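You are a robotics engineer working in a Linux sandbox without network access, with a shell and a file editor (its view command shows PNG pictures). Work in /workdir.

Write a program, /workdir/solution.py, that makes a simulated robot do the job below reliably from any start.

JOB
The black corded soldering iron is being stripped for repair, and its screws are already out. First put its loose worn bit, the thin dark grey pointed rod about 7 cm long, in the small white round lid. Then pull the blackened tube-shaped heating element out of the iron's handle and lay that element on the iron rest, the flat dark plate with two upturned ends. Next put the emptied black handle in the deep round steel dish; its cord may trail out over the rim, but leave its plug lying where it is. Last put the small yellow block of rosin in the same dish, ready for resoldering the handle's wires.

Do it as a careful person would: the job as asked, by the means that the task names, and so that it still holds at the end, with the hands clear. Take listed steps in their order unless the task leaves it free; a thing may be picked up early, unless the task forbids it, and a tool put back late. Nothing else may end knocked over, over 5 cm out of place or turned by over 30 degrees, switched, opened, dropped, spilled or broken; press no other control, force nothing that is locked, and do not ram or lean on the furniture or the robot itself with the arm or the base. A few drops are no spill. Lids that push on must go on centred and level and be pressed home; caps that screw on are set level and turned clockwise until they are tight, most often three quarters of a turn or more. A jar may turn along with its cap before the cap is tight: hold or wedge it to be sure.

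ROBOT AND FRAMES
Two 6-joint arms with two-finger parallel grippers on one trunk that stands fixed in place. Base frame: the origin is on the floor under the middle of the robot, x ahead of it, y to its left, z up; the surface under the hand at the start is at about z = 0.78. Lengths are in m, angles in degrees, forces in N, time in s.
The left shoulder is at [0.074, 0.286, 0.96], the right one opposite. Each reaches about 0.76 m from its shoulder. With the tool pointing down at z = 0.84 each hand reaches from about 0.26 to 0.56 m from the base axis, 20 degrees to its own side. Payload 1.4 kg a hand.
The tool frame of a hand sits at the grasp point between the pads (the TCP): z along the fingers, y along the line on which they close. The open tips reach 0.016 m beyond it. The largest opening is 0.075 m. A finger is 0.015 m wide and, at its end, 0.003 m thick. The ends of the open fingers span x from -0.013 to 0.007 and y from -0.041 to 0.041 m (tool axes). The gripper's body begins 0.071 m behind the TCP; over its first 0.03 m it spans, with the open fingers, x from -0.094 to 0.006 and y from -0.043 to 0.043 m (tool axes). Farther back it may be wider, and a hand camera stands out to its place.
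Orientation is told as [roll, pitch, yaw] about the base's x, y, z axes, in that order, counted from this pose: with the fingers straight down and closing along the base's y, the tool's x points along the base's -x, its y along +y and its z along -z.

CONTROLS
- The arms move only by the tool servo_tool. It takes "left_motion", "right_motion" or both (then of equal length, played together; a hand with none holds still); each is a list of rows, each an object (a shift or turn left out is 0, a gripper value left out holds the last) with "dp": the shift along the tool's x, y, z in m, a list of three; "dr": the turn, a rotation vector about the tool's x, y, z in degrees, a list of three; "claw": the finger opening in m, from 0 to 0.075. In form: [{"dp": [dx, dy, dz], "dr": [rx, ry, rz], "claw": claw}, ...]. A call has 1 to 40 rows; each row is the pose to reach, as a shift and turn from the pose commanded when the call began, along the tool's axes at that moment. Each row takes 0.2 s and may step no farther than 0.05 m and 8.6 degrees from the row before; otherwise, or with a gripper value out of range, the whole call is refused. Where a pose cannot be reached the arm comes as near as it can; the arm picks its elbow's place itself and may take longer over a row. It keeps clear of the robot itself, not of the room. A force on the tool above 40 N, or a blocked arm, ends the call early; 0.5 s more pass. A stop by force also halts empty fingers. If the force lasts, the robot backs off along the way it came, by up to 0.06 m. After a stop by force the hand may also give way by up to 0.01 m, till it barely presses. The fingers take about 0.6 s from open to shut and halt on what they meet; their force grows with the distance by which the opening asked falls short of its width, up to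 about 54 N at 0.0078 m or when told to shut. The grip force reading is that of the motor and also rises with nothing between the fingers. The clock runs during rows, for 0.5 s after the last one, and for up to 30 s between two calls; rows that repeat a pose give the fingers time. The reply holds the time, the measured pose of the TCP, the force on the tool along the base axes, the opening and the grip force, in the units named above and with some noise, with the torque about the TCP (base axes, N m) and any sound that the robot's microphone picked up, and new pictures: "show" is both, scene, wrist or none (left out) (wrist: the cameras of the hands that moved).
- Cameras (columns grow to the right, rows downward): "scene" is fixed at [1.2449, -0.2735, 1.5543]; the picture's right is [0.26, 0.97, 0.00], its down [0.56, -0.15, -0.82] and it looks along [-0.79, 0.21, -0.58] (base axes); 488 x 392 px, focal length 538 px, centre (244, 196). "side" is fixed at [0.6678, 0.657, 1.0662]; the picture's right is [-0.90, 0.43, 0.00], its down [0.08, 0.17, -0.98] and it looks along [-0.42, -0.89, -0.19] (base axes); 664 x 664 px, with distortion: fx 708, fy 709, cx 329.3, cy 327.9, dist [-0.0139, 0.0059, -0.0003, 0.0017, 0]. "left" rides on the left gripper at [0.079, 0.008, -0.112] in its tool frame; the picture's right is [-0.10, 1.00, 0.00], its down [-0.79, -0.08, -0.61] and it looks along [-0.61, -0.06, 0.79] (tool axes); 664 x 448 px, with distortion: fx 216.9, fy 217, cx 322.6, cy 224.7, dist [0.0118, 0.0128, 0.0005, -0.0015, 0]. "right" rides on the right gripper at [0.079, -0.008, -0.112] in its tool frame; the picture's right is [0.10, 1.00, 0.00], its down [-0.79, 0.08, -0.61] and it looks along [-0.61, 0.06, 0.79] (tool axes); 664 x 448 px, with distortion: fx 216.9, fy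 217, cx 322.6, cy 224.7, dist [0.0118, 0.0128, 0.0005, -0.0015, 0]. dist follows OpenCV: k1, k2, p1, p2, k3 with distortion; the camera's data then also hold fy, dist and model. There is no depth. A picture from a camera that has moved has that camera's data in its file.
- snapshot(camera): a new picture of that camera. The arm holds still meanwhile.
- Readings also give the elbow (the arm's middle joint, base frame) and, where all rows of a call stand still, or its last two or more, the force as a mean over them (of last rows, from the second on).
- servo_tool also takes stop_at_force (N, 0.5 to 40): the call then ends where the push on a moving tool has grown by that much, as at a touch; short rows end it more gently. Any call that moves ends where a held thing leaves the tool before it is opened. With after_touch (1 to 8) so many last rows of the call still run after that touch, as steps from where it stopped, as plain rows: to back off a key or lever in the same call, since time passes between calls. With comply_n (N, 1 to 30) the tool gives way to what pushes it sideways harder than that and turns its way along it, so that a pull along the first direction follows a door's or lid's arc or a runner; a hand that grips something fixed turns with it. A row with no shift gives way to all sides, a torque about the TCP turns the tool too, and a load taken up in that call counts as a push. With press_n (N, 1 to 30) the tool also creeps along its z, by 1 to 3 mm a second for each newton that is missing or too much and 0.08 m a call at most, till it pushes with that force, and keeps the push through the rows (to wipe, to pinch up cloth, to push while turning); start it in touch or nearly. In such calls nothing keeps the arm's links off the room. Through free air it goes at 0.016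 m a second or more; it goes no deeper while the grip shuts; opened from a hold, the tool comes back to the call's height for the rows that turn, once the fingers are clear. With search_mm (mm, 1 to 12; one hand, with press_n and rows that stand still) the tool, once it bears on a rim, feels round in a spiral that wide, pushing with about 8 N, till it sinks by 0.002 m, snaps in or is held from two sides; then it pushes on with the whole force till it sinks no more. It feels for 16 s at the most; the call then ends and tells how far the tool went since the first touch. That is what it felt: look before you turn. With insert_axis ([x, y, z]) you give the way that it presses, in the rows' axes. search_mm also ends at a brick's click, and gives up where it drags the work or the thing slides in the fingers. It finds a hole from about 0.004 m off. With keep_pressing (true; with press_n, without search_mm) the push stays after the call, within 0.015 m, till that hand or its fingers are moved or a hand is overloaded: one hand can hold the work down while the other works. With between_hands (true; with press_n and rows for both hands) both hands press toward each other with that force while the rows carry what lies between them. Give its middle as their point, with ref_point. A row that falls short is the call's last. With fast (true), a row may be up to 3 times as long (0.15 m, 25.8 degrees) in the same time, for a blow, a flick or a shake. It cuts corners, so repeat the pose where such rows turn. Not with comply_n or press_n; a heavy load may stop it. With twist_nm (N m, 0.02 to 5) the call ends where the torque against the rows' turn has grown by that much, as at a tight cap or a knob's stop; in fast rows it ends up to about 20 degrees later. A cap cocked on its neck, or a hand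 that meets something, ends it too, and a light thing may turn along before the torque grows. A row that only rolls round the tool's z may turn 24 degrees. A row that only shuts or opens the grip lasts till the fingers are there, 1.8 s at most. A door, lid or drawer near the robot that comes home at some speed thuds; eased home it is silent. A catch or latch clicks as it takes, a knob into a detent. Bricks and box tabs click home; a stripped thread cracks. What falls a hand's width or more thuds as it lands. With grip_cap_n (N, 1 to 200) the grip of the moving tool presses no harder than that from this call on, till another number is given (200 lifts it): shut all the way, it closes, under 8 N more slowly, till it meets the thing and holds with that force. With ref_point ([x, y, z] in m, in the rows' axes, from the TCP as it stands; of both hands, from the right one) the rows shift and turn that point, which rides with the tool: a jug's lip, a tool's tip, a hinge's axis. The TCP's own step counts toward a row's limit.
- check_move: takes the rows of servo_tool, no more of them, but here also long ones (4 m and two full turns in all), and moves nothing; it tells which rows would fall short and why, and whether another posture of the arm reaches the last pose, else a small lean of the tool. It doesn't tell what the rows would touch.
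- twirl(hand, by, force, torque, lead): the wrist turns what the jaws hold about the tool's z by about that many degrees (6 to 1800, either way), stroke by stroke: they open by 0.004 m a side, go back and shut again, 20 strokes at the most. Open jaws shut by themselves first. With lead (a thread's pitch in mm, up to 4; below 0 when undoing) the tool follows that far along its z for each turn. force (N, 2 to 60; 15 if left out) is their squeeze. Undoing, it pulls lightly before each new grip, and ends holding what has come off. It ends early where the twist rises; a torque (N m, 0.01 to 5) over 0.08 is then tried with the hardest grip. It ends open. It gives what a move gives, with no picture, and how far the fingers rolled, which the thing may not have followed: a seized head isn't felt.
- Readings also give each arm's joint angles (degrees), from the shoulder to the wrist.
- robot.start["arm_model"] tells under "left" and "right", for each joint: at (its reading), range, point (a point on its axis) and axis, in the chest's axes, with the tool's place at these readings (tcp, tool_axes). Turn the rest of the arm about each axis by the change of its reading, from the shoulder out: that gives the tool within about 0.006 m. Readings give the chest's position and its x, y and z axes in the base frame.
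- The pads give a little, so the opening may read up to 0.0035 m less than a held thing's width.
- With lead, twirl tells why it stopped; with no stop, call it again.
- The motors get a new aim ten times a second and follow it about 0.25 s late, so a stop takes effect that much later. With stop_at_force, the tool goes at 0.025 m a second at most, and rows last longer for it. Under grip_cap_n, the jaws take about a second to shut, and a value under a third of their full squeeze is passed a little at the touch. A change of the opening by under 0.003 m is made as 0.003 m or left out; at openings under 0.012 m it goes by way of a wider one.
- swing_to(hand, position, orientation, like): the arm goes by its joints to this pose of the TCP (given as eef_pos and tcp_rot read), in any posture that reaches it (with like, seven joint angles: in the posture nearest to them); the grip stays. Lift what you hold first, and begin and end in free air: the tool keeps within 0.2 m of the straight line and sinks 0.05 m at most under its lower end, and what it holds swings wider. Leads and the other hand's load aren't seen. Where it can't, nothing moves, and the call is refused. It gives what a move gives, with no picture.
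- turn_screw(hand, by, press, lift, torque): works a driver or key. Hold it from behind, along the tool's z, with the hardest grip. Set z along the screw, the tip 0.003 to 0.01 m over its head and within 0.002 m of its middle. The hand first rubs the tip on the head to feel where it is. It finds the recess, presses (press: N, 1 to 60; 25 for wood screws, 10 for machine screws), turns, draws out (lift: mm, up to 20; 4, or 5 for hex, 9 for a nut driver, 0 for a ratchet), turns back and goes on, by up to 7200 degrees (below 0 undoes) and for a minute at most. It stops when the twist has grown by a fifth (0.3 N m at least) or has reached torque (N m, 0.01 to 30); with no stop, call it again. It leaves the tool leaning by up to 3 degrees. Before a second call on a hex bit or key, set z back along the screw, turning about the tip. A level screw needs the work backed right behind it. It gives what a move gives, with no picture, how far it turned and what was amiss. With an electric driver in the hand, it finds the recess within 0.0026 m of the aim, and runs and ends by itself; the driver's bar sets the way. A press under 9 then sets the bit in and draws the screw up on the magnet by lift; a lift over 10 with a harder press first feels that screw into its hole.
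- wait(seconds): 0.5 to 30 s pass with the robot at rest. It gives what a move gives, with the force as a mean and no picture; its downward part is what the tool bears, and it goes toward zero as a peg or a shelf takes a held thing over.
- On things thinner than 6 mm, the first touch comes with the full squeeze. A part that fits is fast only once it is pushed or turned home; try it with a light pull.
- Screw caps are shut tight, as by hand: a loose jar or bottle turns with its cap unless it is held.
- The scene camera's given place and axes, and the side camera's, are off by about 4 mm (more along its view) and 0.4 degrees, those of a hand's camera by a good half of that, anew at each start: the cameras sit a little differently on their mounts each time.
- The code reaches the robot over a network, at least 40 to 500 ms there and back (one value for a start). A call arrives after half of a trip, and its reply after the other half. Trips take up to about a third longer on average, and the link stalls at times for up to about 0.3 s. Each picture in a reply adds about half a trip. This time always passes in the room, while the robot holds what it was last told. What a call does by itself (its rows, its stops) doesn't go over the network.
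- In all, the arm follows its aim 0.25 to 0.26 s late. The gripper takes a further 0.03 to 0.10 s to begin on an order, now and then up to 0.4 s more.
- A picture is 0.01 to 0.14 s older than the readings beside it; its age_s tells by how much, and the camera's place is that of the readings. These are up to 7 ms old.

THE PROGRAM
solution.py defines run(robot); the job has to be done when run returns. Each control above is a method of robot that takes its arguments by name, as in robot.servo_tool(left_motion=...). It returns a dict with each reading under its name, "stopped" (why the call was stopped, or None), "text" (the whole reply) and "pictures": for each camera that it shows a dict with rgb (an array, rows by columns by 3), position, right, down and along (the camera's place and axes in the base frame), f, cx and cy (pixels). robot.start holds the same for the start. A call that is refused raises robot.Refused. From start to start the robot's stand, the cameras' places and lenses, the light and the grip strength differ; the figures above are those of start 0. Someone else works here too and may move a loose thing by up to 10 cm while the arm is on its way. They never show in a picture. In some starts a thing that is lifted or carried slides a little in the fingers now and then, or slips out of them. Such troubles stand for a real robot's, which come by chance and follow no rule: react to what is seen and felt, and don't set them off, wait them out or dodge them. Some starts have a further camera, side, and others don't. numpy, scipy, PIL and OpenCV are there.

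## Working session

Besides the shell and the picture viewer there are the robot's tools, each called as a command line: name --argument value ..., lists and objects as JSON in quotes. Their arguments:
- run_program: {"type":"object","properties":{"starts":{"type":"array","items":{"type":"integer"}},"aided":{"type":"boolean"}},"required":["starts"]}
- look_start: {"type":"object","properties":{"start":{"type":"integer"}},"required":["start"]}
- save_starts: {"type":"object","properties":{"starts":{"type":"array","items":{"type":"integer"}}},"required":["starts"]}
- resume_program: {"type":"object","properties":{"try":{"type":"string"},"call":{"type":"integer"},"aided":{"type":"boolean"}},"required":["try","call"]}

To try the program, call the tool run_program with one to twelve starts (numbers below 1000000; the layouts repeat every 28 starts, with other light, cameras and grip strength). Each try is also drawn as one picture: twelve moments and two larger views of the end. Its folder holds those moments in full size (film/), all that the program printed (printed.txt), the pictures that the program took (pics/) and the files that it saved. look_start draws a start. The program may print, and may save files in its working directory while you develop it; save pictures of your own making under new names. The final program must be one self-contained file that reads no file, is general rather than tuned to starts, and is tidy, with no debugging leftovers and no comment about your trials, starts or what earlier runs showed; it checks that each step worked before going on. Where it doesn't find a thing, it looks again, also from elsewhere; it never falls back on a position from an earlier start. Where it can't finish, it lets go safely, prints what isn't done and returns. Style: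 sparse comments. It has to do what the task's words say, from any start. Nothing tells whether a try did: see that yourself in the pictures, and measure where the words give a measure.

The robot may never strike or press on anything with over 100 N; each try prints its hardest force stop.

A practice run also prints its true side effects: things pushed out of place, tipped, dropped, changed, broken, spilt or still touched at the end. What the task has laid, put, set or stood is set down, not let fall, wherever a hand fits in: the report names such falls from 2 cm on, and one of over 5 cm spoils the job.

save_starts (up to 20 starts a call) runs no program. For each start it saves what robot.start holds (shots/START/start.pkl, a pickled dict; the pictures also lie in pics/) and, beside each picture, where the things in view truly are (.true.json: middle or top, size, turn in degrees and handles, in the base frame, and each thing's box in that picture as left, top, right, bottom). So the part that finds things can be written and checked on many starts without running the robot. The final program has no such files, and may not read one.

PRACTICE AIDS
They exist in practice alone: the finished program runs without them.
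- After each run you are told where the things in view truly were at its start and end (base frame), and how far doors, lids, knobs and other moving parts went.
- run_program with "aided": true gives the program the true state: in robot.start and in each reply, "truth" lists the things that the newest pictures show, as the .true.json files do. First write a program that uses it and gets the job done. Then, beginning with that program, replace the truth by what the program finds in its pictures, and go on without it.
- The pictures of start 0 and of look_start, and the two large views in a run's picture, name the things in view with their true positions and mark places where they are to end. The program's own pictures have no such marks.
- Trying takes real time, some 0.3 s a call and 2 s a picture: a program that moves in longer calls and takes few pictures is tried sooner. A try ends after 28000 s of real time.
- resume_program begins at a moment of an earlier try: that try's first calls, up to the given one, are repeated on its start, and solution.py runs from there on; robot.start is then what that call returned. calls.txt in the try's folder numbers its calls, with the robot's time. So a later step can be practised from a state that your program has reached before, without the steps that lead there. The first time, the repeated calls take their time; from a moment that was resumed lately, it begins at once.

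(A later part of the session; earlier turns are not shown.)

```bash
cd /workdir; ls runs; ls runs/006_start2; cat dev/v.py dev/v2.py dev/t1.py dev/t2.py; cat shots/0/pics/000_scene.true.json | head -c 3000
```

```text
003_start0
004_start42
005_start1
006_start0
006_start1
006_start2
calls.txt
film
film.png
log.pkl
pics
printed.txt
solution.py
# v.py RUN SHAPE n n n ...   (SHAPE 'all' shows whole pictures; prefix '-' hides outlines)
exec(open('/workdir/dev/lib.py').read())
R=Run(sys.argv[1]); name=sys.argv[2]; bare=name.startswith('-'); name=name.lstrip('-'); ims=[]
for a in sys.argv[3:]:
    n=int(a); v=R.view(n); P,T=R.state(n)
    if name=='all':
        im=np.ascontiguousarray((255*(v.rgb[:,:,::-1]/255)**0.8).astype('u1'))
        for k,p in ({} if bare else P).items():
            if v.local(p[:3,3])[2]>0.03:
                for u in v.project(outline(v.project,SH[k].solids(p),len(SH[k].parts),6)[0]): cv2.circle(im,(int(round(u[0])),int(round(u[1]))),1,(0,255,0),-1)
        if im.shape[0]>448: im=cv2.resize(im,None,fx=448/im.shape[0],fy=448/im.shape[0],interpolation=cv2.INTER_AREA)
        ims.append(label(im,f'{n} {v.camera}'))
    else:
        sh=SH[name]
        if bare: sh=Shape('x',[],DARK,unseen=sh.parts); outline=lambda *a:(np.zeros((0,3)),None)
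        ims.append(zoomed(v,sh,P[name],size=(520,390)))
sheet(ims,3 if name!='all' else 2)
exec(open('/workdir/dev/lib.py').read())
R=Run(sys.argv[1]); ims=[]
for a in sys.argv[2:]:
    name,n=a.split(':'); v=R.view(int(n)); P,T=R.state(int(n)); ims.append(zoomed(v,SH[name],P[name],size=(480,330),fill=0.8))
sheet(ims,4)
exec(open('/workdir/dev/lib.py').read())
class Fake: pass
TN={'bit':'old soldering bit','iron':'soldering iron','rosin':'block of rosin','lid':'cloudy tub lid','dish':'steel parts dish','rest':'soldering iron rest'}
out={}
for s in range(int(sys.argv[1]),int(sys.argv[2])):
    r=Fake(); r.start=start(s); t0=time.time()
    rig=Rig(r); V=[rig.view_of(c,p) for c,p in r.start['pictures'].items()]
    rig.map_bench(V); T=truth(s)
    print(s,'loc',[v.located for v in V],round(time.time()-t0,1))
    for sh in (BIT,IRON,ROSIN,LID,DISH,REST):
        t0=time.time()
        res=sorted([fit(sh,c,V,on_level(0.008,8 if sh.symmetry>1 else 0)) for c in candidates(sh,V,6)],key=lambda x:-x[1])
        p,sc=res[0]; tr=np.array(T[TN[sh.name]]['centre'])
        wrong=[round(float(b),2) for a,b in res if np.linalg.norm(a[:2,3]-tr[:2])>0.02]
        print('   ',sh.name.ljust(6),((p[:2,3]-tr[:2])*1000).round(1),round(heading(p),1),'score',round(float(sc),2),'wrong',wrong[:2],round(time.time()-t0,1))
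exec(open('/workdir/dev/lib.py').read())
class Fake: pass
for s in range(4):
    r=Fake(); r.start=start(s)
    job=Job(r); rig=job.rig; V=[rig.view_of(c,p) for c,p in r.start['pictures'].items()]
    rig.map_bench(V)
    for sh in (DISH,LID,REST,IRON,ROSIN,BIT): job.search(sh,V)
    def show(t): return f'{t[:3,3]} yaw {np.degrees(np.arctan2(-t[0,1],t[1,1])):.0f} lean {np.degrees(np.arcsin(-t[2,0])):.0f} roll {np.degrees(np.arcsin(t[2,1])):.0f}'
    def plan(shape):
        t0=time.time()
        targets,relief=job.targets(shape),job.relief(shape)
        then=lambda h,i,w: job.best_target(h,shape,i,w,targets,relief)[1]
        c,h,g,w=job.choose_grasp(shape,[job.left,job.right],then)
        tool,c2=job.best_target(h,shape,inverse(g),w,targets,relief)
        print(s,shape.name,h.name,round(c,2),round(c2,2),show(job.poses[shape]@g),'->',show(tool),round(time.time()-t0,1))
        job.poses[shape]=tool@inverse(g)
    plan(BIT)
    t0=time.time()
    c,h,g,w=job.choose_grasp(IRON,[job.right],lambda *g: job.plan_pull(*g)[0])
    c2,tool,g2=job.plan_pull(h,inverse(g),w)
    print('  iron',round(c,2),round(c2,2),show(job.poses[IRON]@g),'->',show(tool),'| helper',show(tool@inverse(g)@g2),round(time.time()-t0,1))
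    job.poses.pop(IRON)
    tool,c2=job.best_target(job.left,ELEMENT,inverse(g2)@ELEMENT_SEAT,0.013,job.targets(ELEMENT),job.relief()); print('  element',round(c2,2),show(tool))
    tool,c2=job.best_target(job.right,HANDLE,inverse(g),0.024,job.targets(HANDLE),job.relief()); print('  handle',round(c2,2),show(tool))
    job.poses[HANDLE]=tool@inverse(g)
    plan(ROSIN)
{"time_s": 0.0, "things": [{"name": "old soldering bit", "centre": [0.296, 0.0, 0.783], "size": [0.007, 0.007, 0.072], "yaw": -90.0, "tilt": 90, "foot_top_z": [0.779, 0.788], "box": [245, 210, 255, 230]}, {"name": "cloudy tub lid", "centre": [0.49, 0.12, 0.785], "size": [0.086, 0.084, 0.01], "yaw": -90.0, "tilt": 0, "foot_top_z": [0.78, 0.79], "box": [311, 250, 352, 280]}, {"name": "soldering iron", "centre": [0.325, -0.091, 0.796], "size": [0.045, 0.039, 0.125], "yaw": 58.0, "tilt": 86, "foot_top_z": [0.773, 0.82], "box": [195, 211, 228, 254]}, {"name": "steel parts dish", "centre": [0.53, -0.06, 0.801], "size": [0.15, 0.146, 0.042], "yaw": -90.0, "tilt": 0, "foot_top_z": [0.78, 0.822], "box": [214, 255, 293, 318]}, {"name": "block of rosin", "centre": [0.25, -0.18, 0.788], "size": [0.04, 0.035, 0.016], "yaw": -90.0, "tilt": 0, "foot_top_z": [0.78, 0.796], "box": [160, 212, 179, 227]}, {"name": "iron heating element", "centre": [0.411, -0.144, 0.803], "size": [0.036, 0.036, 0.093], "yaw": 58.0, "tilt": 86, "foot_top_z": [0.782, 0.823], "box": [187, 239, 213, 273]}, {"name": "soldering iron cord", "centre": [0.418, -0.249, 0.773], "corners": [[0.76, -0.289, 0.8], [0.251, -0.05, 0.791], [0.283, -0.298, 0.75], [0.73, -0.302, 0.796]], "top_z": 0.801, "box": [116, 207, 226, 392]}, {"name": "soldering iron rest", "centre": [0.38, 0.22, 0.8], "size": [0.07, 0.15, 0.039], "yaw": -90.0, "tilt": 0, "foot_top_z": [0.78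, 0.819], "box": [326, 198, 382, 250]}, {"name": "fan capacitor", "centre": [0.626, 0.121, 0.849], "size": [0.041, 0.041, 0.018], "yaw": -90.0, "tilt": 0, "foot_top_z": [0.84, 0.858], "box": [353, 278, 376, 299]}, {"name": "mains transformer", "centre": [0.62, 0.127, 0.81], "size": [0.143, 0.085, 0.06], "yaw": -79.0, "tilt": 0, "foot_top_z": [0.78, 0.84], "box": [334, 274, 396, 310]}, {"name": "new pointed soldering bit", "centre": [0.536, 0.3, 0.783], "size": [0.007, 0.007, 0.072], "yaw": -90.0, "tilt": 90, "foot_top_z": [0.779, 0.788], "box": [410, 252, 429, 276]}, {"name": "old toothbrush", "centre": [0.686, -0.224, 0.787], "size": [0.17, 0.014, 0.014], "yaw": -68.0, "tilt": 0, "foot_top_z": [0.779, 0.794], "box": [164, 354, 227, 392]}]}
```

View /workdir/start0/pics/000_scene.png

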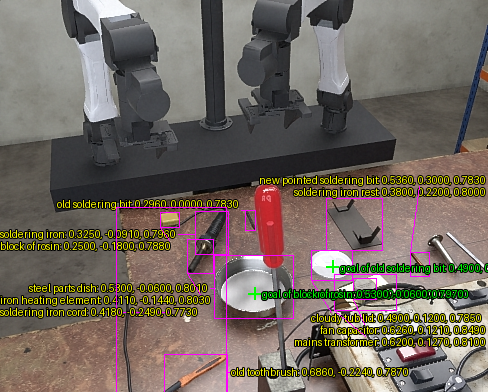

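```bash
cd /workdir; cut -c1-230 runs/006_start2/printed.txt | head -230
```

```text
   [1] t=1.7 left rows=5 pos=[299.3 130.4 948.3] rot=[0.0, 0.2, 0.0] F=[-0.4, 0.9, 1.7] w=74.9  miss=[-0.7  0.4 -1.7]
   [1] t=1.7 right rows=5 pos=[ 300.6 -130.5  949.6] rot=[-0.2, 0.0, 0.1] F=[0.6, 1.0, 2.0] w=74.9  miss=[ 0.6 -0.5 -0.4]
   [4] t=4.1 left rows=6 pos=[397.3 141.7 930. ] rot=[0.2, 0.2, -0.1] F=[-2.8, 0.4, -0.6] w=74.9  miss=[-2.6  1.7  0.1]
   [4] t=4.1 right rows=6 pos=[ 398.5 -138.9  929.5] rot=[-0.1, 0.3, 0.0] F=[-6.0, -1.9, -1.6] w=74.9  miss=[-1.4  1.1 -0.4]
   [7] t=7.1 left rows=9 pos=[359.9 302.1 948.9] rot=[0.4, -0.1, 0.2] F=[7.6, -0.5, 2.2] w=74.9  miss=[-0.1  2.1 -1.1]
   [7] t=7.1 right rows=9 pos=[ 360.9 -299.9  949.8] rot=[-0.2, -0.1, 0.0] F=[4.7, 1.2, 2.8] w=74.9  miss=[ 0.9  0.1 -0.2]
map [('scene', True), ('right', True), ('left', True), ('side', True), ('left', True), ('right', True), ('left', True), ('right', True), ('left', True), ('right', True)] [('left', array([-0.3, -0.5,  0.4,  0.2, -0.9,  2.5]), array
       dish [579.   36.9 822. ] h=0 s=0 err=[-1.  -3.1] [0.69, 0.2, 0.17, 0.16, 0.17, 0.29] 
       lid [539.1 218.1 790. ] h=0 s=0 err=[-0.9 -1.9] [0.7, 0.14, 0.1, 0.18, 0.06, 0.18] 
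       rest [429.  318.2 782. ] h=-0 s=0 err=[-1.  -1.8] [0.69, 0.25, 0.22, 0.25, 0.23, 0.19] 
       iron [372.7   6.7 796. ] h=-32 s=4 err=[-2.3 -2.3  0. ] [0.7, 0.26, 0.19, 0.25, 0.24, 0.19] 
       rosin [298.  -82.8 788. ] h=0 s=0 err=[-2.  -2.8  0. ] [0.57, 0.07, 0.09, 0.12, 0.11, 0.08] 
       bit [344.3  97.8 783.5] h=-0 s=0 err=[-1.7 -2.2  0.5] [0.39, 0.43, 0.69, 0.28, 0.42, 0.44] 
GRASP bit 0.11 left [-6.4  0.  13.7] [ 2.6  0.  -9.7] 0.007
   [10] t=20.8 right rows=5 pos=[ 288.4 -305.1  985.2] rot=[2.5, 2.4, -0.7] F=[3.7, 1.9, -0.1] w=74.9  miss=[-0.5 -0.4  0.1]
   [11] t=23.9 left rows=12 pos=[337.8  98.3 840.4] rot=[1.7, -15.1, -3.4] F=[-0.3, 0.2, 2.5] w=29.0  miss=[-2.1 -0.5 -0.6]
     look[12] left located=True shift=[-0.5  1.6 -1.1] 0.5deg keys=10
       bit [375.  139.6 783.5] h=-1 s=0 err=[-1.  -2.4  0.5] [0.07, 0.7, 0.41, 0.47, 0.23, 0.19, 0.35] 
   [15] t=26.8 left rows=1 pos=[335.4  99.  842.4] rot=[2.1, -14.4, -3.5] F=[-3.5, 3.9, -0.6] w=29.0  miss=[-2.4  0.7  0.3]
GRASP bit 0.11 left [-6.4  0.  13.7] [ 2.6  0.  -9.7] 0.007
   [16] t=28.1 left rows=3 pos=[372.6 138.4 842.7] rot=[1.2, -15.4, -3.3] F=[-4.1, 2.1, 0.0] w=29.0  miss=[ 1.3 -1.   0.6]
     look[17] left located=True shift=[-0.8 -1.   0.4] 0.2deg keys=10
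   [20] t=31.6 left rows=5 pos=[372.7 140.4 808.8] rot=[1.3, -15.6, -3.6] F=[-3.8, 2.7, 1.0] w=29.0  miss=[ 0.8 -0.1  0.2]
     look[21] left located=True shift=[0.2 0.1 0.1] 0.1deg keys=10
   [24] t=34.3 left rows=2 pos=[372.8 139.6 797.3] rot=[1.4, -15.9, -3.3] F=[1.1, -1.0, 3.6] w=29.0  miss=[ 1.1 -0.7  0.9]
     look[25] left located=True shift=[ 0.8  1.  -0.2] 0.2deg keys=10
       iron [373.2   5.6 796. ] h=-31 s=4 err=[-1.8 -3.4  0. ] [0.67, 0.65] 
   [28] t=36.8 left rows=1 pos=[372.6 139.1 797.4] rot=[1.3, -15.9, -3.4] F=[2.1, -0.7, 3.0] w=29.0  miss=[ 1.7 -0.2  0.8]
   [29] t=37.7 left rows=1 pos=[372.5 139.3 797.3] rot=[1.3, -15.8, -3.5] F=[2.3, -0.1, 3.7] w=29.0  miss=[ 1.6 -0.   0.7]
   [30] t=38.6 left rows=1 pos=[372.1 138.9 797.1] rot=[1.3, -15.8, -3.6] F=[0.3, -0.6, 4.0] w=29.0  miss=[ 1.2 -0.4  0.5]
   [31] t=39.9 left rows=3 pos=[372.5 139.4 797.4] rot=[1.3, -15.8, -3.6] F=[-0.9, 0.3, 1.1] w=5.3 
   [32] t=41.8 left rows=6 pos=[371.6 139.2 817.8] rot=[1.3, -15.9, -3.7] F=[0.0, 0.5, -2.8] w=5.3  miss=[-0.9 -0.2 -1.7]
     look[33] left located=True shift=[-0.2  0.1 -0.5] 0.1deg keys=10
       HELD bit [373.7 139.6 803.2] h=-1 s=-1 err=[-1.3 -2.4  0.2] [0.75] in_hand [-0.7 -0.  15.3] 15.8
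   [36] t=46.6 left rows=13 pos=[536.5 215.8 821.8] rot=[1.4, -16.1, -2.9] F=[-6.4, 1.2, 0.8] w=5.3  miss=[ 0.4 -2.4  1. ]
     look[37] left located=True shift=[-0.1 -2.   0. ] 0.3deg keys=11
       HELD bit [539.2 214.1 807.9] h=-0 s=-0 err=[-0.8 -1.9 -0.1] [0.77] in_hand [-0.8 -0.  15.4] 15.9
   [40] t=49.0 left rows=1 pos=[536.8 220.  819. ] rot=[1.6, -16.4, -2.8] F=[-2.9, 0.0, -1.1] w=5.3  miss=[ 0.9  0.2 -1.9]
   [41] t=49.9 left rows=1 pos=[536.4 219.9 819.3] rot=[1.6, -16.4, -2.8] F=[2.6, -1.0, -1.3] w=5.3  miss=[ 0.5  0.1 -1.6]
   [42] t=50.8 left rows=1 pos=[535.4 220.4 819.5] rot=[1.9, -16.1, -2.7] F=[-0.2, -0.6, -2.1] w=5.3  miss=[-0.5  0.6 -1.4]
   [43] t=52.6 left rows=6 pos=[535.9 220.7 805.6] rot=[1.6, -16.7, -2.6] F=[0.2, -0.8, 2.7] w=5.3  miss=[0.1 0.9 1.8]
     look[44] left located=True shift=[0.2 0.3 0.4] 0.1deg keys=11
   [45] t=54.1 left rows=1 pos=[534.8 219.5 801.3] rot=[1.8, -16.2, -2.8] F=[-0.3, -0.2, 0.9] w=5.3  miss=[-0.8  0.  -1.2]
   [46] t=55.0 left rows=1 pos=[534.8 219.6 801.1] rot=[1.8, -16.0, -2.8] F=[-6.5, 2.0, 0.2] w=5.3  miss=[-0.8  0.1 -1.4]
   [47] t=55.9 left rows=1 pos=[535.3 218.9 801.7] rot=[1.8, -16.2, -2.8] F=[-0.2, 0.2, -0.4] w=5.3  miss=[-0.3 -0.6 -0.8]
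   [48] t=57.4 left rows=4 pos=[536.8 220.  801.3] rot=[1.8, -16.6, -2.8] F=[4.4, -0.6, 2.9] w=5.3  miss=[1.2 0.5 2.8]
     look[49] left located=True shift=[-0.3  0.5 -0.2] 0.1deg keys=11
       HELD bit [539.7 219.2 787.3] h=0 s=-0 err=[-0.3 -1.8  0.3] [0.85] in_hand [-0.8 -0.  15.7] 16.3
   [52] t=60.2 left rows=3 pos=[537.1 220.2 801.4] rot=[1.8, -16.6, -2.7] F=[2.2, -0.8, 1.4] w=16.3 
   [53] t=62.6 left rows=9 pos=[536.4 220.4 858.4] rot=[1.9, -16.2, -2.8] F=[-0.9, 0.2, -0.9] w=16.3  miss=[-0.7  0.2 -3.1]
     look[54] left located=True shift=[-0.1 -0.2 -0.8] 0.1deg keys=11
       bit [539.5 218.9 787.3] h=0 s=-0 err=[-0.5 -2.1  0.3] [0.83, 0.83] 
GRASP iron 0.6 right [-26.3  -0.    3.3] [ 5.7  0.  -8.2] 0.024
   [57] t=69.2 left rows=15 pos=[296.1 312.9 981.9] rot=[1.4, -1.2, -2.3] F=[3.2, 0.0, 0.6] w=16.3  miss=[ 3.  -0.4  0.9]
   [58] t=73.7 right rows=19 pos=[352.6  20.5 837.7] rot=[-3.1, -35.9, -30.0] F=[-0.5, -1.4, -0.6] w=48.0  miss=[0.5 3.6 0.5]
     look[59] right located=True shift=[ 1.4  2.3 -5. ] 1.3deg keys=11
   [62] t=77.0 right rows=5 pos=[352.5  14.7 808.1] rot=[-2.6, -36.3, -30.9] F=[0.6, 0.9, 2.6] w=48.0  miss=[ 0.6 -1.  -0.6]
     look[63] right located=True shift=[-1.5  1.2  0.1] 0.3deg keys=11
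       lid [537.8 218.2 790. ] h=0 s=0 err=[-1.2 -1.8] [0.59, 0.69] 
   [66] t=79.8 right rows=2 pos=[353.   13.2 796.5] rot=[-2.9, -36.3, -30.7] F=[-1.7, -1.0, 2.3] w=48.0  miss=[-0.5 -1.3  0. ]
     look[67] right located=True shift=[ 0.2 -0.  -0.2] 0.0deg keys=11
       rosin [298.  -84.1 788. ] h=0 s=0 err=[-2.  -4.1  0. ] [0.5, 0.51] 
   [70] t=82.3 right rows=1 pos=[352.   13.6 795.9] rot=[-3.3, -36.3, -30.1] F=[-2.1, -4.4, 0.4] w=48.0  miss=[-1.5 -0.8 -0.8]
   [71] t=83.3 right rows=1 pos=[354.8  17.6 798.1] rot=[-1.9, -36.5, -31.3] F=[1.7, 3.4, -0.9] w=48.0  miss=[1.3 3.2 1.4]
   [72] t=84.2 right rows=1 pos=[353.4  14.9 795.9] rot=[-2.5, -36.5, -30.9] F=[-0.4, -1.8, 1.3] w=48.0  miss=[-0.1  0.5 -0.8]
   [73] t=85.5 right rows=3 pos=[352.2  14.2 796.2] rot=[-2.8, -36.5, -30.6] F=[2.8, 3.4, 0.7] w=24.0 
   [74] t=87.3 right rows=6 pos=[348.8  10.3 811.4] rot=[-4.4, -36.0, -29.7] F=[-0.4, -0.9, -3.1] w=24.0  miss=[-3.3 -3.8 -7.1]
     look[75] right located=True shift=[ 0.9 -0.7 -0.4] 0.2deg keys=11
       rosin [295.5 -87.4 788. ] h=-1 s=0 err=[-2.5 -4.4  0. ] [0.49] 
       HELD iron [369.1   1.9 810.5] h=-32 s=2 err=[-1.9 -3.1 -0.5] [0.75] in_hand [-19.1  -0.   16.2] 36.7
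   [78] t=97.2 right rows=37 pos=[ 271.4 -128.2  844.7] rot=[3.5, -35.6, 72.9] F=[2.2, 2.1, -1.7] w=24.0  miss=[-3.9 -5.1 -2.6]
     look[79] right located=True shift=[-1.5  7.4  8.7] 1.4deg keys=11
       rosin [289.7 -92.  788. ] h=-1 s=0 err=[-2.3 -3.   0. ] [0.43] 
       HELD iron [275.3 -96.6 846. ] h=74 s=-0 err=[-3.7 -1.6  0. ] [0.58] in_hand [-20.5  -0.   16.6] 35.8
   [82] t=106.0 left rows=33 pos=[315.1  35.8 896.6] rot=[2.9, -24.1, -109.3] F=[-3.8, 2.1, 0.5] w=37.2  miss=[-0.5  1.2 -1.9]
     look[83] left located=True shift=[1.2 0.6 0.4] 1.0deg keys=11
     look[84] right located=True shift=[ 0.1 -0.   0. ] 0.0deg keys=11
       HELD iron [275.1 -96.7 845.7] h=75 s=0 err=[-2.9 -0.7 -0.3] [0.62] in_hand [-20.7  -0.   16.8] 35.6
   [87] t=110.2 left rows=6 pos=[310.7  20.1 868.3] rot=[2.7, -24.8, -109.3] F=[1.3, 0.8, 1.1] w=37.2  miss=[-0.1 -0.3 -0.9]
     look[88] left located=True shift=[ 0.5  0.6 -0.3] 0.1deg keys=12
     look[89] right located=True shift=[ 0.  -0.  -0.1] 0.0deg keys=12
       HELD iron [275.2 -96.4 845.3] h=74 s=0 err=[-2.8 -0.4  0.3] [0.63] in_hand [-20.9  -0.   17.3] 35.4
   [92] t=113.6 left rows=3 pos=[309.8  13.  853.4] rot=[2.9, -24.8, -109.5] F=[0.7, 0.4, 1.5] w=37.2  miss=[1.3 0.3 0.2]
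     look[93] left located=True shift=[ 0.1  0.  -0.3] 0.0deg keys=12
     look[94] right located=True shift=[-0.1 -0.   0.1] 0.0deg keys=12
       HELD iron [275.3 -96.  845.2] h=75 s=1 err=[-2.7  0.   0.2] [0.59] in_hand [-21.3  -0.   17.7] 35.1
   [97] t=116.6 left rows=1 pos=[307.5  13.8 852.4] rot=[2.4, -24.3, -108.6] F=[1.5, -0.6, -0.5] w=37.2  miss=[-1.   0.8 -1.7]
   [98] t=117.5 left rows=1 pos=[307.9  14.8 852.6] rot=[2.4, -24.2, -108.9] F=[-1.0, 0.2, -2.0] w=37.2  miss=[-0.6  1.8 -1.5]
   [99] t=118.4 left rows=1 pos=[308.3  11.7 853.7] rot=[3.0, -24.3, -109.2] F=[1.1, -0.2, -1.7] w=37.2  miss=[-0.2 -1.3 -0.4]
   [100] t=119.7 left rows=3 pos=[308.7  11.3 853.8] rot=[3.2, -24.3, -109.3] F=[2.3, -1.6, -0.2] w=13.7 
   [101] t=121.2 left rows=4 pos=[309.4  10.8 856. ] rot=[3.4, -25.3, -109.3] F=[3.2, -5.3, 0.0] w=13.7  miss=[-1.2 -7.3  2.1]
   [101] t=121.2 right rows=4 pos=[ 269.4 -131.2  845.6] rot=[3.9, -36.2, 72.8] F=[3.0, 4.5, -2.5] w=24.0  miss=[1.  4.2 0.9]
   [102] t=122.4 left rows=3 pos=[310.9   9.6 856.5] rot=[4.0, -26.4, -109.6] F=[1.6, -6.7, -0.6] w=13.7  miss=[-0.  -9.6  2.6]
   [102] t=122.4 right rows=3 pos=[ 270.4 -133.9  846.4] rot=[3.5, -36.3, 73.1] F=[1.6, 4.6, -2.4] w=24.0  miss=[2.3 2.6 1.7]
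   [103] t=123.7 left rows=3 pos=[311.3  10.8 856.9] rot=[4.1, -26.6, -109.9] F=[-0.3, -6.1, -0.2] w=13.7  miss=[ 0.1 -9.2  3. ]
   [103] t=123.7 right rows=3 pos=[ 271.3 -134.2  847.5] rot=[3.2, -36.8, 73.3] F=[4.7, 4.1, -1.8] w=24.0  miss=[3.4 3.1 2.8]
   [104] t=125.0 left rows=3 pos=[311.8  11.6 857. ] rot=[4.2, -26.4, -110.3] F=[-2.6, -7.1, 0.2] w=13.7  miss=[ 0.5 -9.   3.1]
   [104] t=125.0 right rows=3 pos=[ 271.8 -134.4  847. ] rot=[2.7, -37.1, 73.5] F=[3.9, 8.1, -2.3] w=24.0  miss=[4.1 3.5 2.3]
   [105] t=126.3 left rows=3 pos=[311.3  12.8 857.8] rot=[3.8, -26.1, -110.2] F=[-0.2, -9.5, -0.5] w=13.7  miss=[-0.2 -8.3  3.9]
   [105] t=126.3 right rows=3 pos=[ 271.4 -134.   847.5] rot=[3.1, -37.3, 73.3] F=[1.3, 7.7, -2.8] w=24.0  miss=[3.8 4.3 2.8]
   [106] t=127.6 left rows=3 pos=[312.   14.  857.7] rot=[3.8, -26.1, -110.2] F=[-1.0, -11.2, 1.0] w=13.7  miss=[ 0.4 -7.5  3.8]
   [106] t=127.6 right rows=3 pos=[ 272.3 -134.   848. ] rot=[3.5, -36.8, 73.1] F=[0.1, 8.1, -1.9] w=24.0  miss=[4.8 4.7 3.3]
   [107] t=128.9 left rows=3 pos=[312.   14.5 857.2] rot=[3.8, -26.0, -110.2] F=[-2.2, -11.6, 1.4] w=13.7  miss=[ 0.3 -7.5  3.3]
   [107] t=128.9 right rows=3 pos=[ 272.  -134.4  847.5] rot=[3.3, -36.9, 73.3] F=[5.5, 9.6, -3.9] w=24.0  miss=[4.7 4.8 2.7]
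   [108] t=130.1 left rows=3 pos=[306.5  80.4 838.7] rot=[-1.7, -12.1, -105.8] F=[1.9, -2.4, 0.5] w=13.7  miss=[ -5.3  58.  -15.2] heard=pop
   [108] t=130.1 right rows=3 pos=[ 240.3 -166.9  830. ] rot=[7.4, -28.3, 70.7] F=[-1.1, 1.0, -1.6] w=24.0  miss=[-26.9 -27.3 -14.8] heard=pop
   [109] t=132.0 left rows=6 pos=[318.3  40.4 855.5] rot=[3.5, -24.1, -109.5] F=[2.6, -2.5, -1.3] w=13.7  miss=[ 1.4 -0.1  1.4]
   [109] t=132.0 right rows=6 pos=[ 259.7 -158.7  845.6] rot=[3.7, -35.6, 72.7] F=[2.1, 1.6, -1.5] w=24.0  miss=[-2.3 -1.6  0.4]
     look[110] left located=True shift=[-1.5 -1.1  0.1] 0.3deg keys=12
     look[111] right located=True shift=[-0.  -0.5  1. ] 0.1deg keys=12
       HELD element [309.9  26.2 848.3] h=74 s=-0 err=[-2.1 -3.8  2.3] [0.5] in_hand [-12.7  -0.   13.1] -24.0
       HELD handle [ 263.9 -129.   846.2] h=74 s=-3 err=[-4.1 -2.   1.2] [0.62] in_hand [-19.7  -0.   16.6] 38.6
   [114] t=141.8 left rows=34 pos=[412.6 321.4 820.1] rot=[1.5, -31.1, -2.4] F=[-0.9, 0.1, 3.3] w=13.7  miss=[-1.7  1.1 -2.1]
     look[115] left located=True shift=[ 0.1 -0.8  2. ] 1.1deg keys=12
       lid [538.4 218.7 790. ] h=0 s=0 err=[-0.6 -1.3] [0.42, 0.45] 
       HELD element [427.7 318.2 814.7] h=-180 s=-4 err=[-1.3 -1.8 -0.3] [0.72] in_hand [-12.1  -0.   14.5] -27.3
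       HELD handle [ 262.6 -133.1  843.4] h=74 s=-3 err=[-5.4 -6.1 -1.6] [0.59] in_hand [-14.9   0.   16.4] 38.3
   [118] t=144.5 left rows=2 pos=[412.6 321.1 819.6] rot=[3.1, -34.8, -3.2] F=[5.4, 1.3, -2.5] w=13.7  miss=[-1.1 -0.1 -1.3]
   [119] t=145.4 left rows=1 pos=[412.7 320.7 820.3] rot=[3.1, -34.8, -3.4] F=[1.4, 0.2, -2.8] w=13.7  miss=[-1.  -0.5 -0.6]
   [120] t=146.3 left rows=1 pos=[412.7 320.9 820.2] rot=[3.1, -34.8, -3.4] F=[-1.3, 0.2, -0.8] w=13.7  miss=[-1.  -0.3 -0.7]
   [121] t=148.2 left rows=6 pos=[410.8 321.8 801.9] rot=[3.1, -34.6, -3.3] F=[0.0, 0.3, 2.2] w=13.7  miss=[-2.9  0.6 -1.9]
     look[122] left located=True shift=[ 0.   0.2 -0.1] 0.1deg keys=12
   [123] t=149.7 left rows=1 pos=[411.7 320.5 800.8] rot=[3.2, -34.6, -3.5] F=[-0.8, 2.1, -0.9] w=13.7  miss=[-2.  -0.5 -2.1]
   [124] t=150.5 left rows=1 pos=[414.3 319.7 802.8] rot=[2.8, -34.8, -3.7] F=[1.0, -0.1, -2.1] w=13.7  miss=[ 0.6 -1.3 -0.1]
   [125] t=151.4 left rows=1 pos=[414.4 321.  803. ] rot=[3.0, -35.0, -3.4] F=[2.7, 0.0, -2.2] w=13.7  miss=[0.7 0.  0.1]
   [126] t=153.1 left rows=5 pos=[415.2 321.2 800.6] rot=[3.4, -35.5, -3.6] F=[-0.6, 1.4, 2.3] w=13.7  miss=[1.5 0.3 1.8]
     look[127] left located=True shift=[0.  1.  0.2] 0.1deg keys=12
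       lid [538.6 218.6 790. ] h=0 s=0 err=[-0.4 -1.4] [0.48, 0.35] 
       HELD element [430.2 319.4 796. ] h=-180 s=-8 err=[-1.8 -1.6  0. ] [0.68] in_hand [-11.3  -0.   14.6] -27.6
       HELD handle [ 263.  -132.8  842.6] h=74 s=-3 err=[-5.  -4.8 -2.4] [0.8] in_hand [-15.3   0.   17.3] 37.8
   [130] t=155.9 left rows=3 pos=[415.7 321.3 801.1] rot=[3.4, -35.7, -3.6] F=[-0.2, 0.9, -0.4] w=24.7 
   [131] t=158.4 left rows=9 pos=[414.7 320.4 861.6] rot=[3.5, -35.8, -3.8] F=[0.5, -0.3, -2.4] w=24.7  miss=[-1.  -0.9  0.2]
     look[132] left located=True shift=[-0.5  0.1 -0.4] 0.1deg keys=12
       lid [538.8 218.5 790. ] h=0 s=0 err=[-0.2 -1.5] [0.41, 0.27] 
       element [429.3 321.5 796. ] h=-177 s=-8 err=[-1.7 -1.5  0. ] [0.54, 0.54] 
       HELD handle [ 262.8 -133.6  842.8] h=74 s=-3 err=[-5.2 -5.6 -2.2] [0.61] in_hand [-14.8   0.   16.8] 37.9
   [135] t=163.3 left rows=12 pos=[293.2 311.4 979. ] rot=[1.2, 0.0, -2.5] F=[-0.9, 1.1, -0.7] w=24.7  miss=[-0.1 -1.1 -0.2]
   [136] t=168.9 right rows=24 pos=[564.7  -5.7 854.5] rot=[-7.7, -24.8, 66.1] F=[5.2, 2.3, -2.0] w=24.0  miss=[-2.8 -3.4 -8.1]
     look[137] right located=True shift=[ 3.4 -6.8 -1.1] 1.0deg keys=13
       rosin [289.8 -93.9 788. ] h=-2 s=0 err=[-2.2 -4.9  0. ] [0.58, 0.58] 
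       HELD handle [577.7  21.6 856.7] h=60 s=-11 err=[ 2.7 -1.4 10.7] [0.41] in_hand [-14.8   0.   16.8] 37.9
   [140] t=172.3 right rows=5 pos=[561.7   2.8 848.3] rot=[-19.7, -21.7, 74.0] F=[-0.5, -0.5, -3.6] w=24.0  miss=[ -4.2  -3.7 -14. ]
     look[141] right located=True shift=[ -6.6  -3.8 -15.5] 2.7deg keys=13
       HELD handle [568.   30.5 836.2] h=62 s=-11 err=[-3.  -1.5 -4.8] [0.44] in_hand [-20.8  -0.   18.1] 34.2
   [144] t=175.2 right rows=3 pos=[566.5   4.5 875. ] rot=[-21.8, -21.1, 73.7] F=[0.7, -0.4, -1.5] w=24.0  miss=[-3.2 -0.6 -2.6]
     look[145] right located=True shift=[2.4 1.9 5. ] 0.7deg keys=13
       HELD handle [574.9  32.7 869.5] h=58 s=-14 err=[-3.1 -2.3  0.5] [0.66] in_hand [-19.7  -0.   16.4] 39.0
   [148] t=178.4 right rows=5 pos=[566.5   3.7 870.3] rot=[-9.5, -27.9, 67.8] F=[6.8, 4.5, -0.3] w=24.0  miss=[-1.2  0.2 -0.8]
     look[149] right located=True shift=[-2.1  1.7  0.4] 0.3deg keys=13
       HELD handle [572.8  33.8 865.5] h=61 s=-11 err=[-3.2 -2.2  0.5] [0.77] in_hand [-18.6  -0.   16.2] 39.6
   [152] t=181.2 right rows=1 pos=[570.4   3.7 869.4] rot=[-9.7, -28.6, 67.2] F=[9.0, 4.8, 1.8] w=24.0  miss=[ 0.1  0.9 -1.4]
   [153] t=182.1 right rows=1 pos=[569.8   2.4 868.8] rot=[-9.6, -28.2, 67.4] F=[-2.4, -0.6, -1.1] w=24.0  miss=[-0.5 -0.4 -2. ]
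   [154] t=183.0 right rows=1 pos=[570.2   2.4 868.8] rot=[-9.5, -28.5, 67.4] F=[3.9, 2.7, 0.1] w=24.0  miss=[-0.1 -0.4 -2. ]
   [155] t=186.1 right rows=12 pos=[572.4   5.  827.1] rot=[-9.9, -29.2, 67.5] F=[-1.5, 0.1, 0.9] w=24.0  miss=[1.6 1.9 5.3]
     look[156] right located=True shift=[ 1.5 -0.3  0.7] 0.1deg keys=13
   [157] t=187.9 right rows=1 pos=[573.    7.4 825.5] rot=[-10.4, -29.7, 67.9] F=[-9.4, -6.0, 1.0] w=24.0  miss=[3.6 4.  5.3]
   [158] t=188.8 right rows=1 pos=[573.4   5.4 826. ] rot=[-10.3, -29.6, 67.5] F=[-0.1, 1.0, 2.4] w=24.0  miss=[4.  2.  5.8]
   [159] t=189.7 right rows=1 pos=[572.7   6.8 825.6] rot=[-10.4, -29.6, 67.8] F=[4.7, 1.8, 4.0] w=24.0  miss=[3.3 3.4 5.4]
   [160] t=192.6 right rows=11 pos=[574.3   4.7 825.6] rot=[-10.7, -29.6, 67.9] F=[-0.8, -0.2, 3.4] w=24.0  miss=[4.9 1.3 9.4]
     look[161] right located=True shift=[-0.   0.8  0.4] 0.2deg keys=13
       HELD handle [582.6  36.6 822.2] h=60 s=-8 err=[-2.4 -1.4 -0.8] [0.49] in_hand [-19.7  -0.   17.8] 38.7
   [164] t=195.3 right rows=2 pos=[574.5   5.1 825.2] rot=[-10.8, -29.9, 68.0] F=[-5.2, -2.1, 2.5] w=24.0 
   [165] t=196.6 right rows=3 pos=[573.9   5.8 823.6] rot=[-10.8, -29.9, 68.0] F=[2.8, 1.4, 0.5] w=35.0 
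   [166] t=198.9 right rows=8 pos=[575.5   6.4 882.5] rot=[-11.2, -30.0, 68.3] F=[2.4, 0.5, 2.0] w=35.0  miss=[ 2.3  1.  -1.1]
     look[167] right located=True shift=[-0.3 -2.1 -0.4] 0.2deg keys=13
       handle [582.6  36.6 822.2] h=60 s=-8 err=[-0.4  4.6  3.2] [0.16, 0.26, 0.26, 0.09, 0.19, 0.21, 0.17] LOST
GRASP rosin 3.45 left [ 0.   4.3 11.7] [-0.  -3.4 -9.4] 0.035
   [170] t=207.0 right rows=23 pos=[ 293.3 -307.3  986.9] rot=[2.8, 1.5, -0.1] F=[2.7, 0.7, 1.0] w=35.0  miss=[ 2.2 -1.1 -0.5]
   [171] t=213.5 left rows=29 pos=[293.4 -94.  843.6] rot=[1.7, -19.5, -94.4] F=[1.2, 1.0, 0.0] w=52.6  miss=[ 0.3 -1.6  0.3]
     look[172] left located=True shift=[ 2.3  1.1 -4.2] 1.3deg keys=14
       rosin [289.9 -92.1 788. ] h=-1 s=0 err=[-2.1 -3.1  0. ] [0.56, 0.56] 
       handle [582.6  36.6 822.2] h=60 s=-8 err=[-0.4  4.6  3.2] [0.22, 0.24, 0.33, 0.19, 0.17, 0.25, 0.21] LOST
   [175] t=217.2 left rows=4 pos=[290.6 -93.2 815.1] rot=[1.9, -20.7, -94.2] F=[1.0, -0.7, 2.7] w=52.6  miss=[-0.3 -1.4  0.6]
     look[176] left located=True shift=[-1.1 -0.  -0. ] 0.2deg keys=14
       handle [582.6  36.6 822.2] h=60 s=-8 err=[-0.4  4.6  3.2] [0.17, 0.25, 0.31, 0.2, 0.18, 0.3, 0.24] LOST
   [179] t=220.4 left rows=2 pos=[292.5 -93.1 805.1] rot=[1.9, -20.7, -94.4] F=[-0.9, -0.3, 1.1] w=52.6  miss=[ 0.5 -1.4  2.6]
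     look[180] left located=True shift=[-0.7 -0.9  0.3] 0.1deg keys=14
       handle [582.6  36.6 822.2] h=60 s=-8 err=[-0.4  4.6  3.2] [0.16, 0.18, 0.3, 0.2, 0.23, 0.17, 0.23] LOST
   [183] t=223.3 left rows=1 pos=[292.2 -90.2 801.1] rot=[1.2, -20.6, -93.9] F=[-1.4, 2.0, 2.4] w=52.6  miss=[-0.4  0.6 -1.1]
   [184] t=224.4 left rows=1 pos=[291.9 -91.4 802.2] rot=[1.4, -20.5, -94.1] F=[2.2, -2.0, 0.7] w=52.6  miss=[-0.7 -0.6 -0. ]
   [185] t=226.2 left rows=3 pos=[292.2 -90.5 802.5] rot=[1.3, -20.4, -93.9] F=[-1.0, 2.4, 0.3] w=34.3 
   [186] t=228.1 left rows=6 pos=[290.4 -88.2 821.6] rot=[1.0, -19.9, -93.9] F=[0.6, 0.1, -2.3] w=34.3  miss=[-1.8  2.3 -2.9]
     look[187] left located=True shift=[ 1.4  1.4 -0.9] 0.2deg keys=14
       dish [580.1  35.7 822. ] h=0 s=0 err=[-0.9 -4.3] [0.72, 0.72] 
       handle [582.6  36.6 822.2] h=60 s=-8 err=[-0.4  4.6  3.2] [0.17, 0.2, 0.3, 0.18, 0.2, 0.19, 0.23] LOST
       HELD rosin [288.9 -87.7 808.6] h=-1 s=-1 err=[-1.1 -0.7  1.6] [0.51] in_hand [-0.5 -0.  10.4] 0.0
   [190] t=235.2 left rows=22 pos=[546.8  54.9 857.3] rot=[1.2, -21.1, -33.0] F=[1.2, -0.8, 1.5] w=34.1  miss=[1.3 1.  0.8]
     look[191] left located=True shift=[-1.8 -2.9  3. ] 0.9deg keys=15
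       dish [580.4  36.9 822. ] h=0 s=0 err=[-0.6 -3.1] [0.68, 0.68] 
       handle [582.6  36.6 822.2] h=60 s=-8 err=[-0.4  4.6  3.2] [0.25, 0.25, 0.13, 0.15, 0.15, 0.25, 0.11] LOST
       HELD rosin [547.4  52.2 847.4] h=59 s=-1 err=[-2.6 -0.8  2.4] [0.27] in_hand [-0.5 -0.  10.4] 0.0
   [194] t=238.3 left rows=1 pos=[546.4  57.1 853.3] rot=[1.7, -20.8, -32.6] F=[3.2, -1.4, 0.9] w=34.1  miss=[-1.3 -0.8 -0.2]
   [195] t=239.3 left rows=1 pos=[548.   59.1 849.5] rot=[2.0, -21.0, -32.6] F=[10.1, -4.8, 1.2] w=34.1  miss=[ 0.3  1.2 -4. ]
   [196] t=240.2 left rows=1 pos=[547.6  57.6 854.2] rot=[1.9, -21.0, -32.6] F=[8.0, -4.6, 0.1] w=34.1  miss=[-0.1 -0.3  0.7]
   [197] t=243.2 left rows=12 pos=[547.8  58.1 813.6] rot=[1.8, -21.1, -32.8] F=[3.6, -2.1, 5.6] w=34.1  miss=[0.1 0.2 9.1]
     look[198] left located=True shift=[0.1 0.6 0.4] 0.1deg keys=15
   [199] t=245.0 left rows=2 pos=[547.4  56.8 812.9] rot=[1.9, -21.7, -32.9] F=[-0.7, 1.6, 8.4] w=34.1  miss=[-0.2 -0.5  9.9]
   [200] t=245.9 left rows=1 pos=[553.5  54.8 813. ] rot=[1.9, -23.0, -32.6] F=[-12.8, 6.6, 8.7] w=34.1  miss=[ 5.9 -2.5 10. ]
   [201] t=246.9 left rows=2 pos=[553.4  54.2 812.6] rot=[1.8, -22.3, -32.6] F=[1.2, 0.1, 7.8] w=34.1  miss=[ 5.8 -3.1  9.6]
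   [202] t=251.0 left rows=17 pos=[553.4  53.3 813.7] rot=[1.9, -23.2, -32.9] F=[0.6, -1.3, 7.0] w=34.1  miss=[ 5.8 -4.  14.7]
     look[203] left located=True shift=[1.2 1.6 0.4] 0.2deg keys=15
       handle [582.6  36.6 822.2] h=60 s=-8 err=[-1.4  5.6  3.2] [0.32, 0.21, 0.28, 0.3, 0.15, 0.25, 0.2] LOST
       HELD rosin [555.7  52.8 804.6] h=60 s=-0 err=[-3.3 -1.2  1.6] [0.22] in_hand [-0.5 -0.  10.4] 0.0
   [206] t=254.1 left rows=2 pos=[553.6  53.2 814. ] rot=[1.9, -23.3, -32.8] F=[-4.9, 2.5, 2.7] w=34.1 
   [207] t=255.4 left rows=3 pos=[554.   55.8 812.8] rot=[2.1, -23.2, -32.6] F=[2.9, -0.8, 3.2] w=45.1 
   [208] t=258.1 left rows=10 pos=[553.6  55.9 872.4] rot=[2.1, -23.2, -32.7] F=[-3.0, 1.3, -1.1] w=45.1  miss=[-0.4  0.1 -0.4]
     look[209] left located=True shift=[-0.4  0.  -1.3] 0.2deg keys=15
       handle [582.6  36.6 822.2] h=60 s=-8 err=[-1.4  6.6  3.2] [0.3, 0.24, 0.06, 0.26, 0.14, 0.2, 0.2] LOST
       rosin [555.7  52.8 804.6] h=60 s=-0 err=[-2.3 -1.2  2.6] [0.18, 0.06, 0.27, 0.07, 0.05, 0.06, 0.07] LOST
   [212] t=265.1 left rows=20 pos=[288.2 310.5 979.4] rot=[0.6, 0.0, -2.7] F=[6.0, -0.8, 1.7] w=45.1  miss=[-4.  -1.2 -1.4]
cpu 52 calls 213 pictures 117
```

View /workdir/runs/006_start2/film.png

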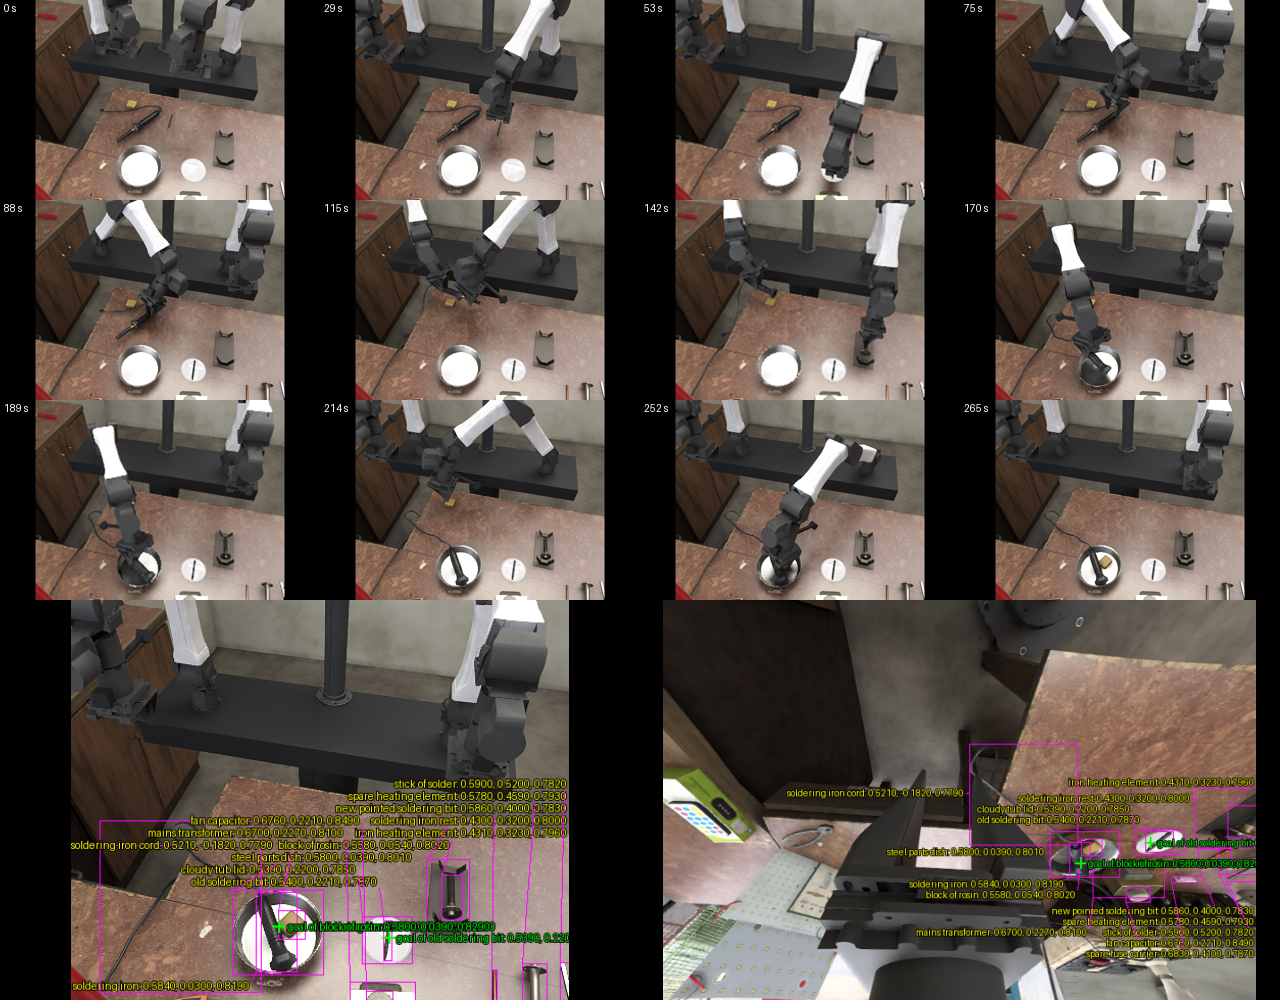

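```bash
cd /workdir; python3 dev/v.py 006_start2 all 137 141 145 191
```

```text
(no output)
```

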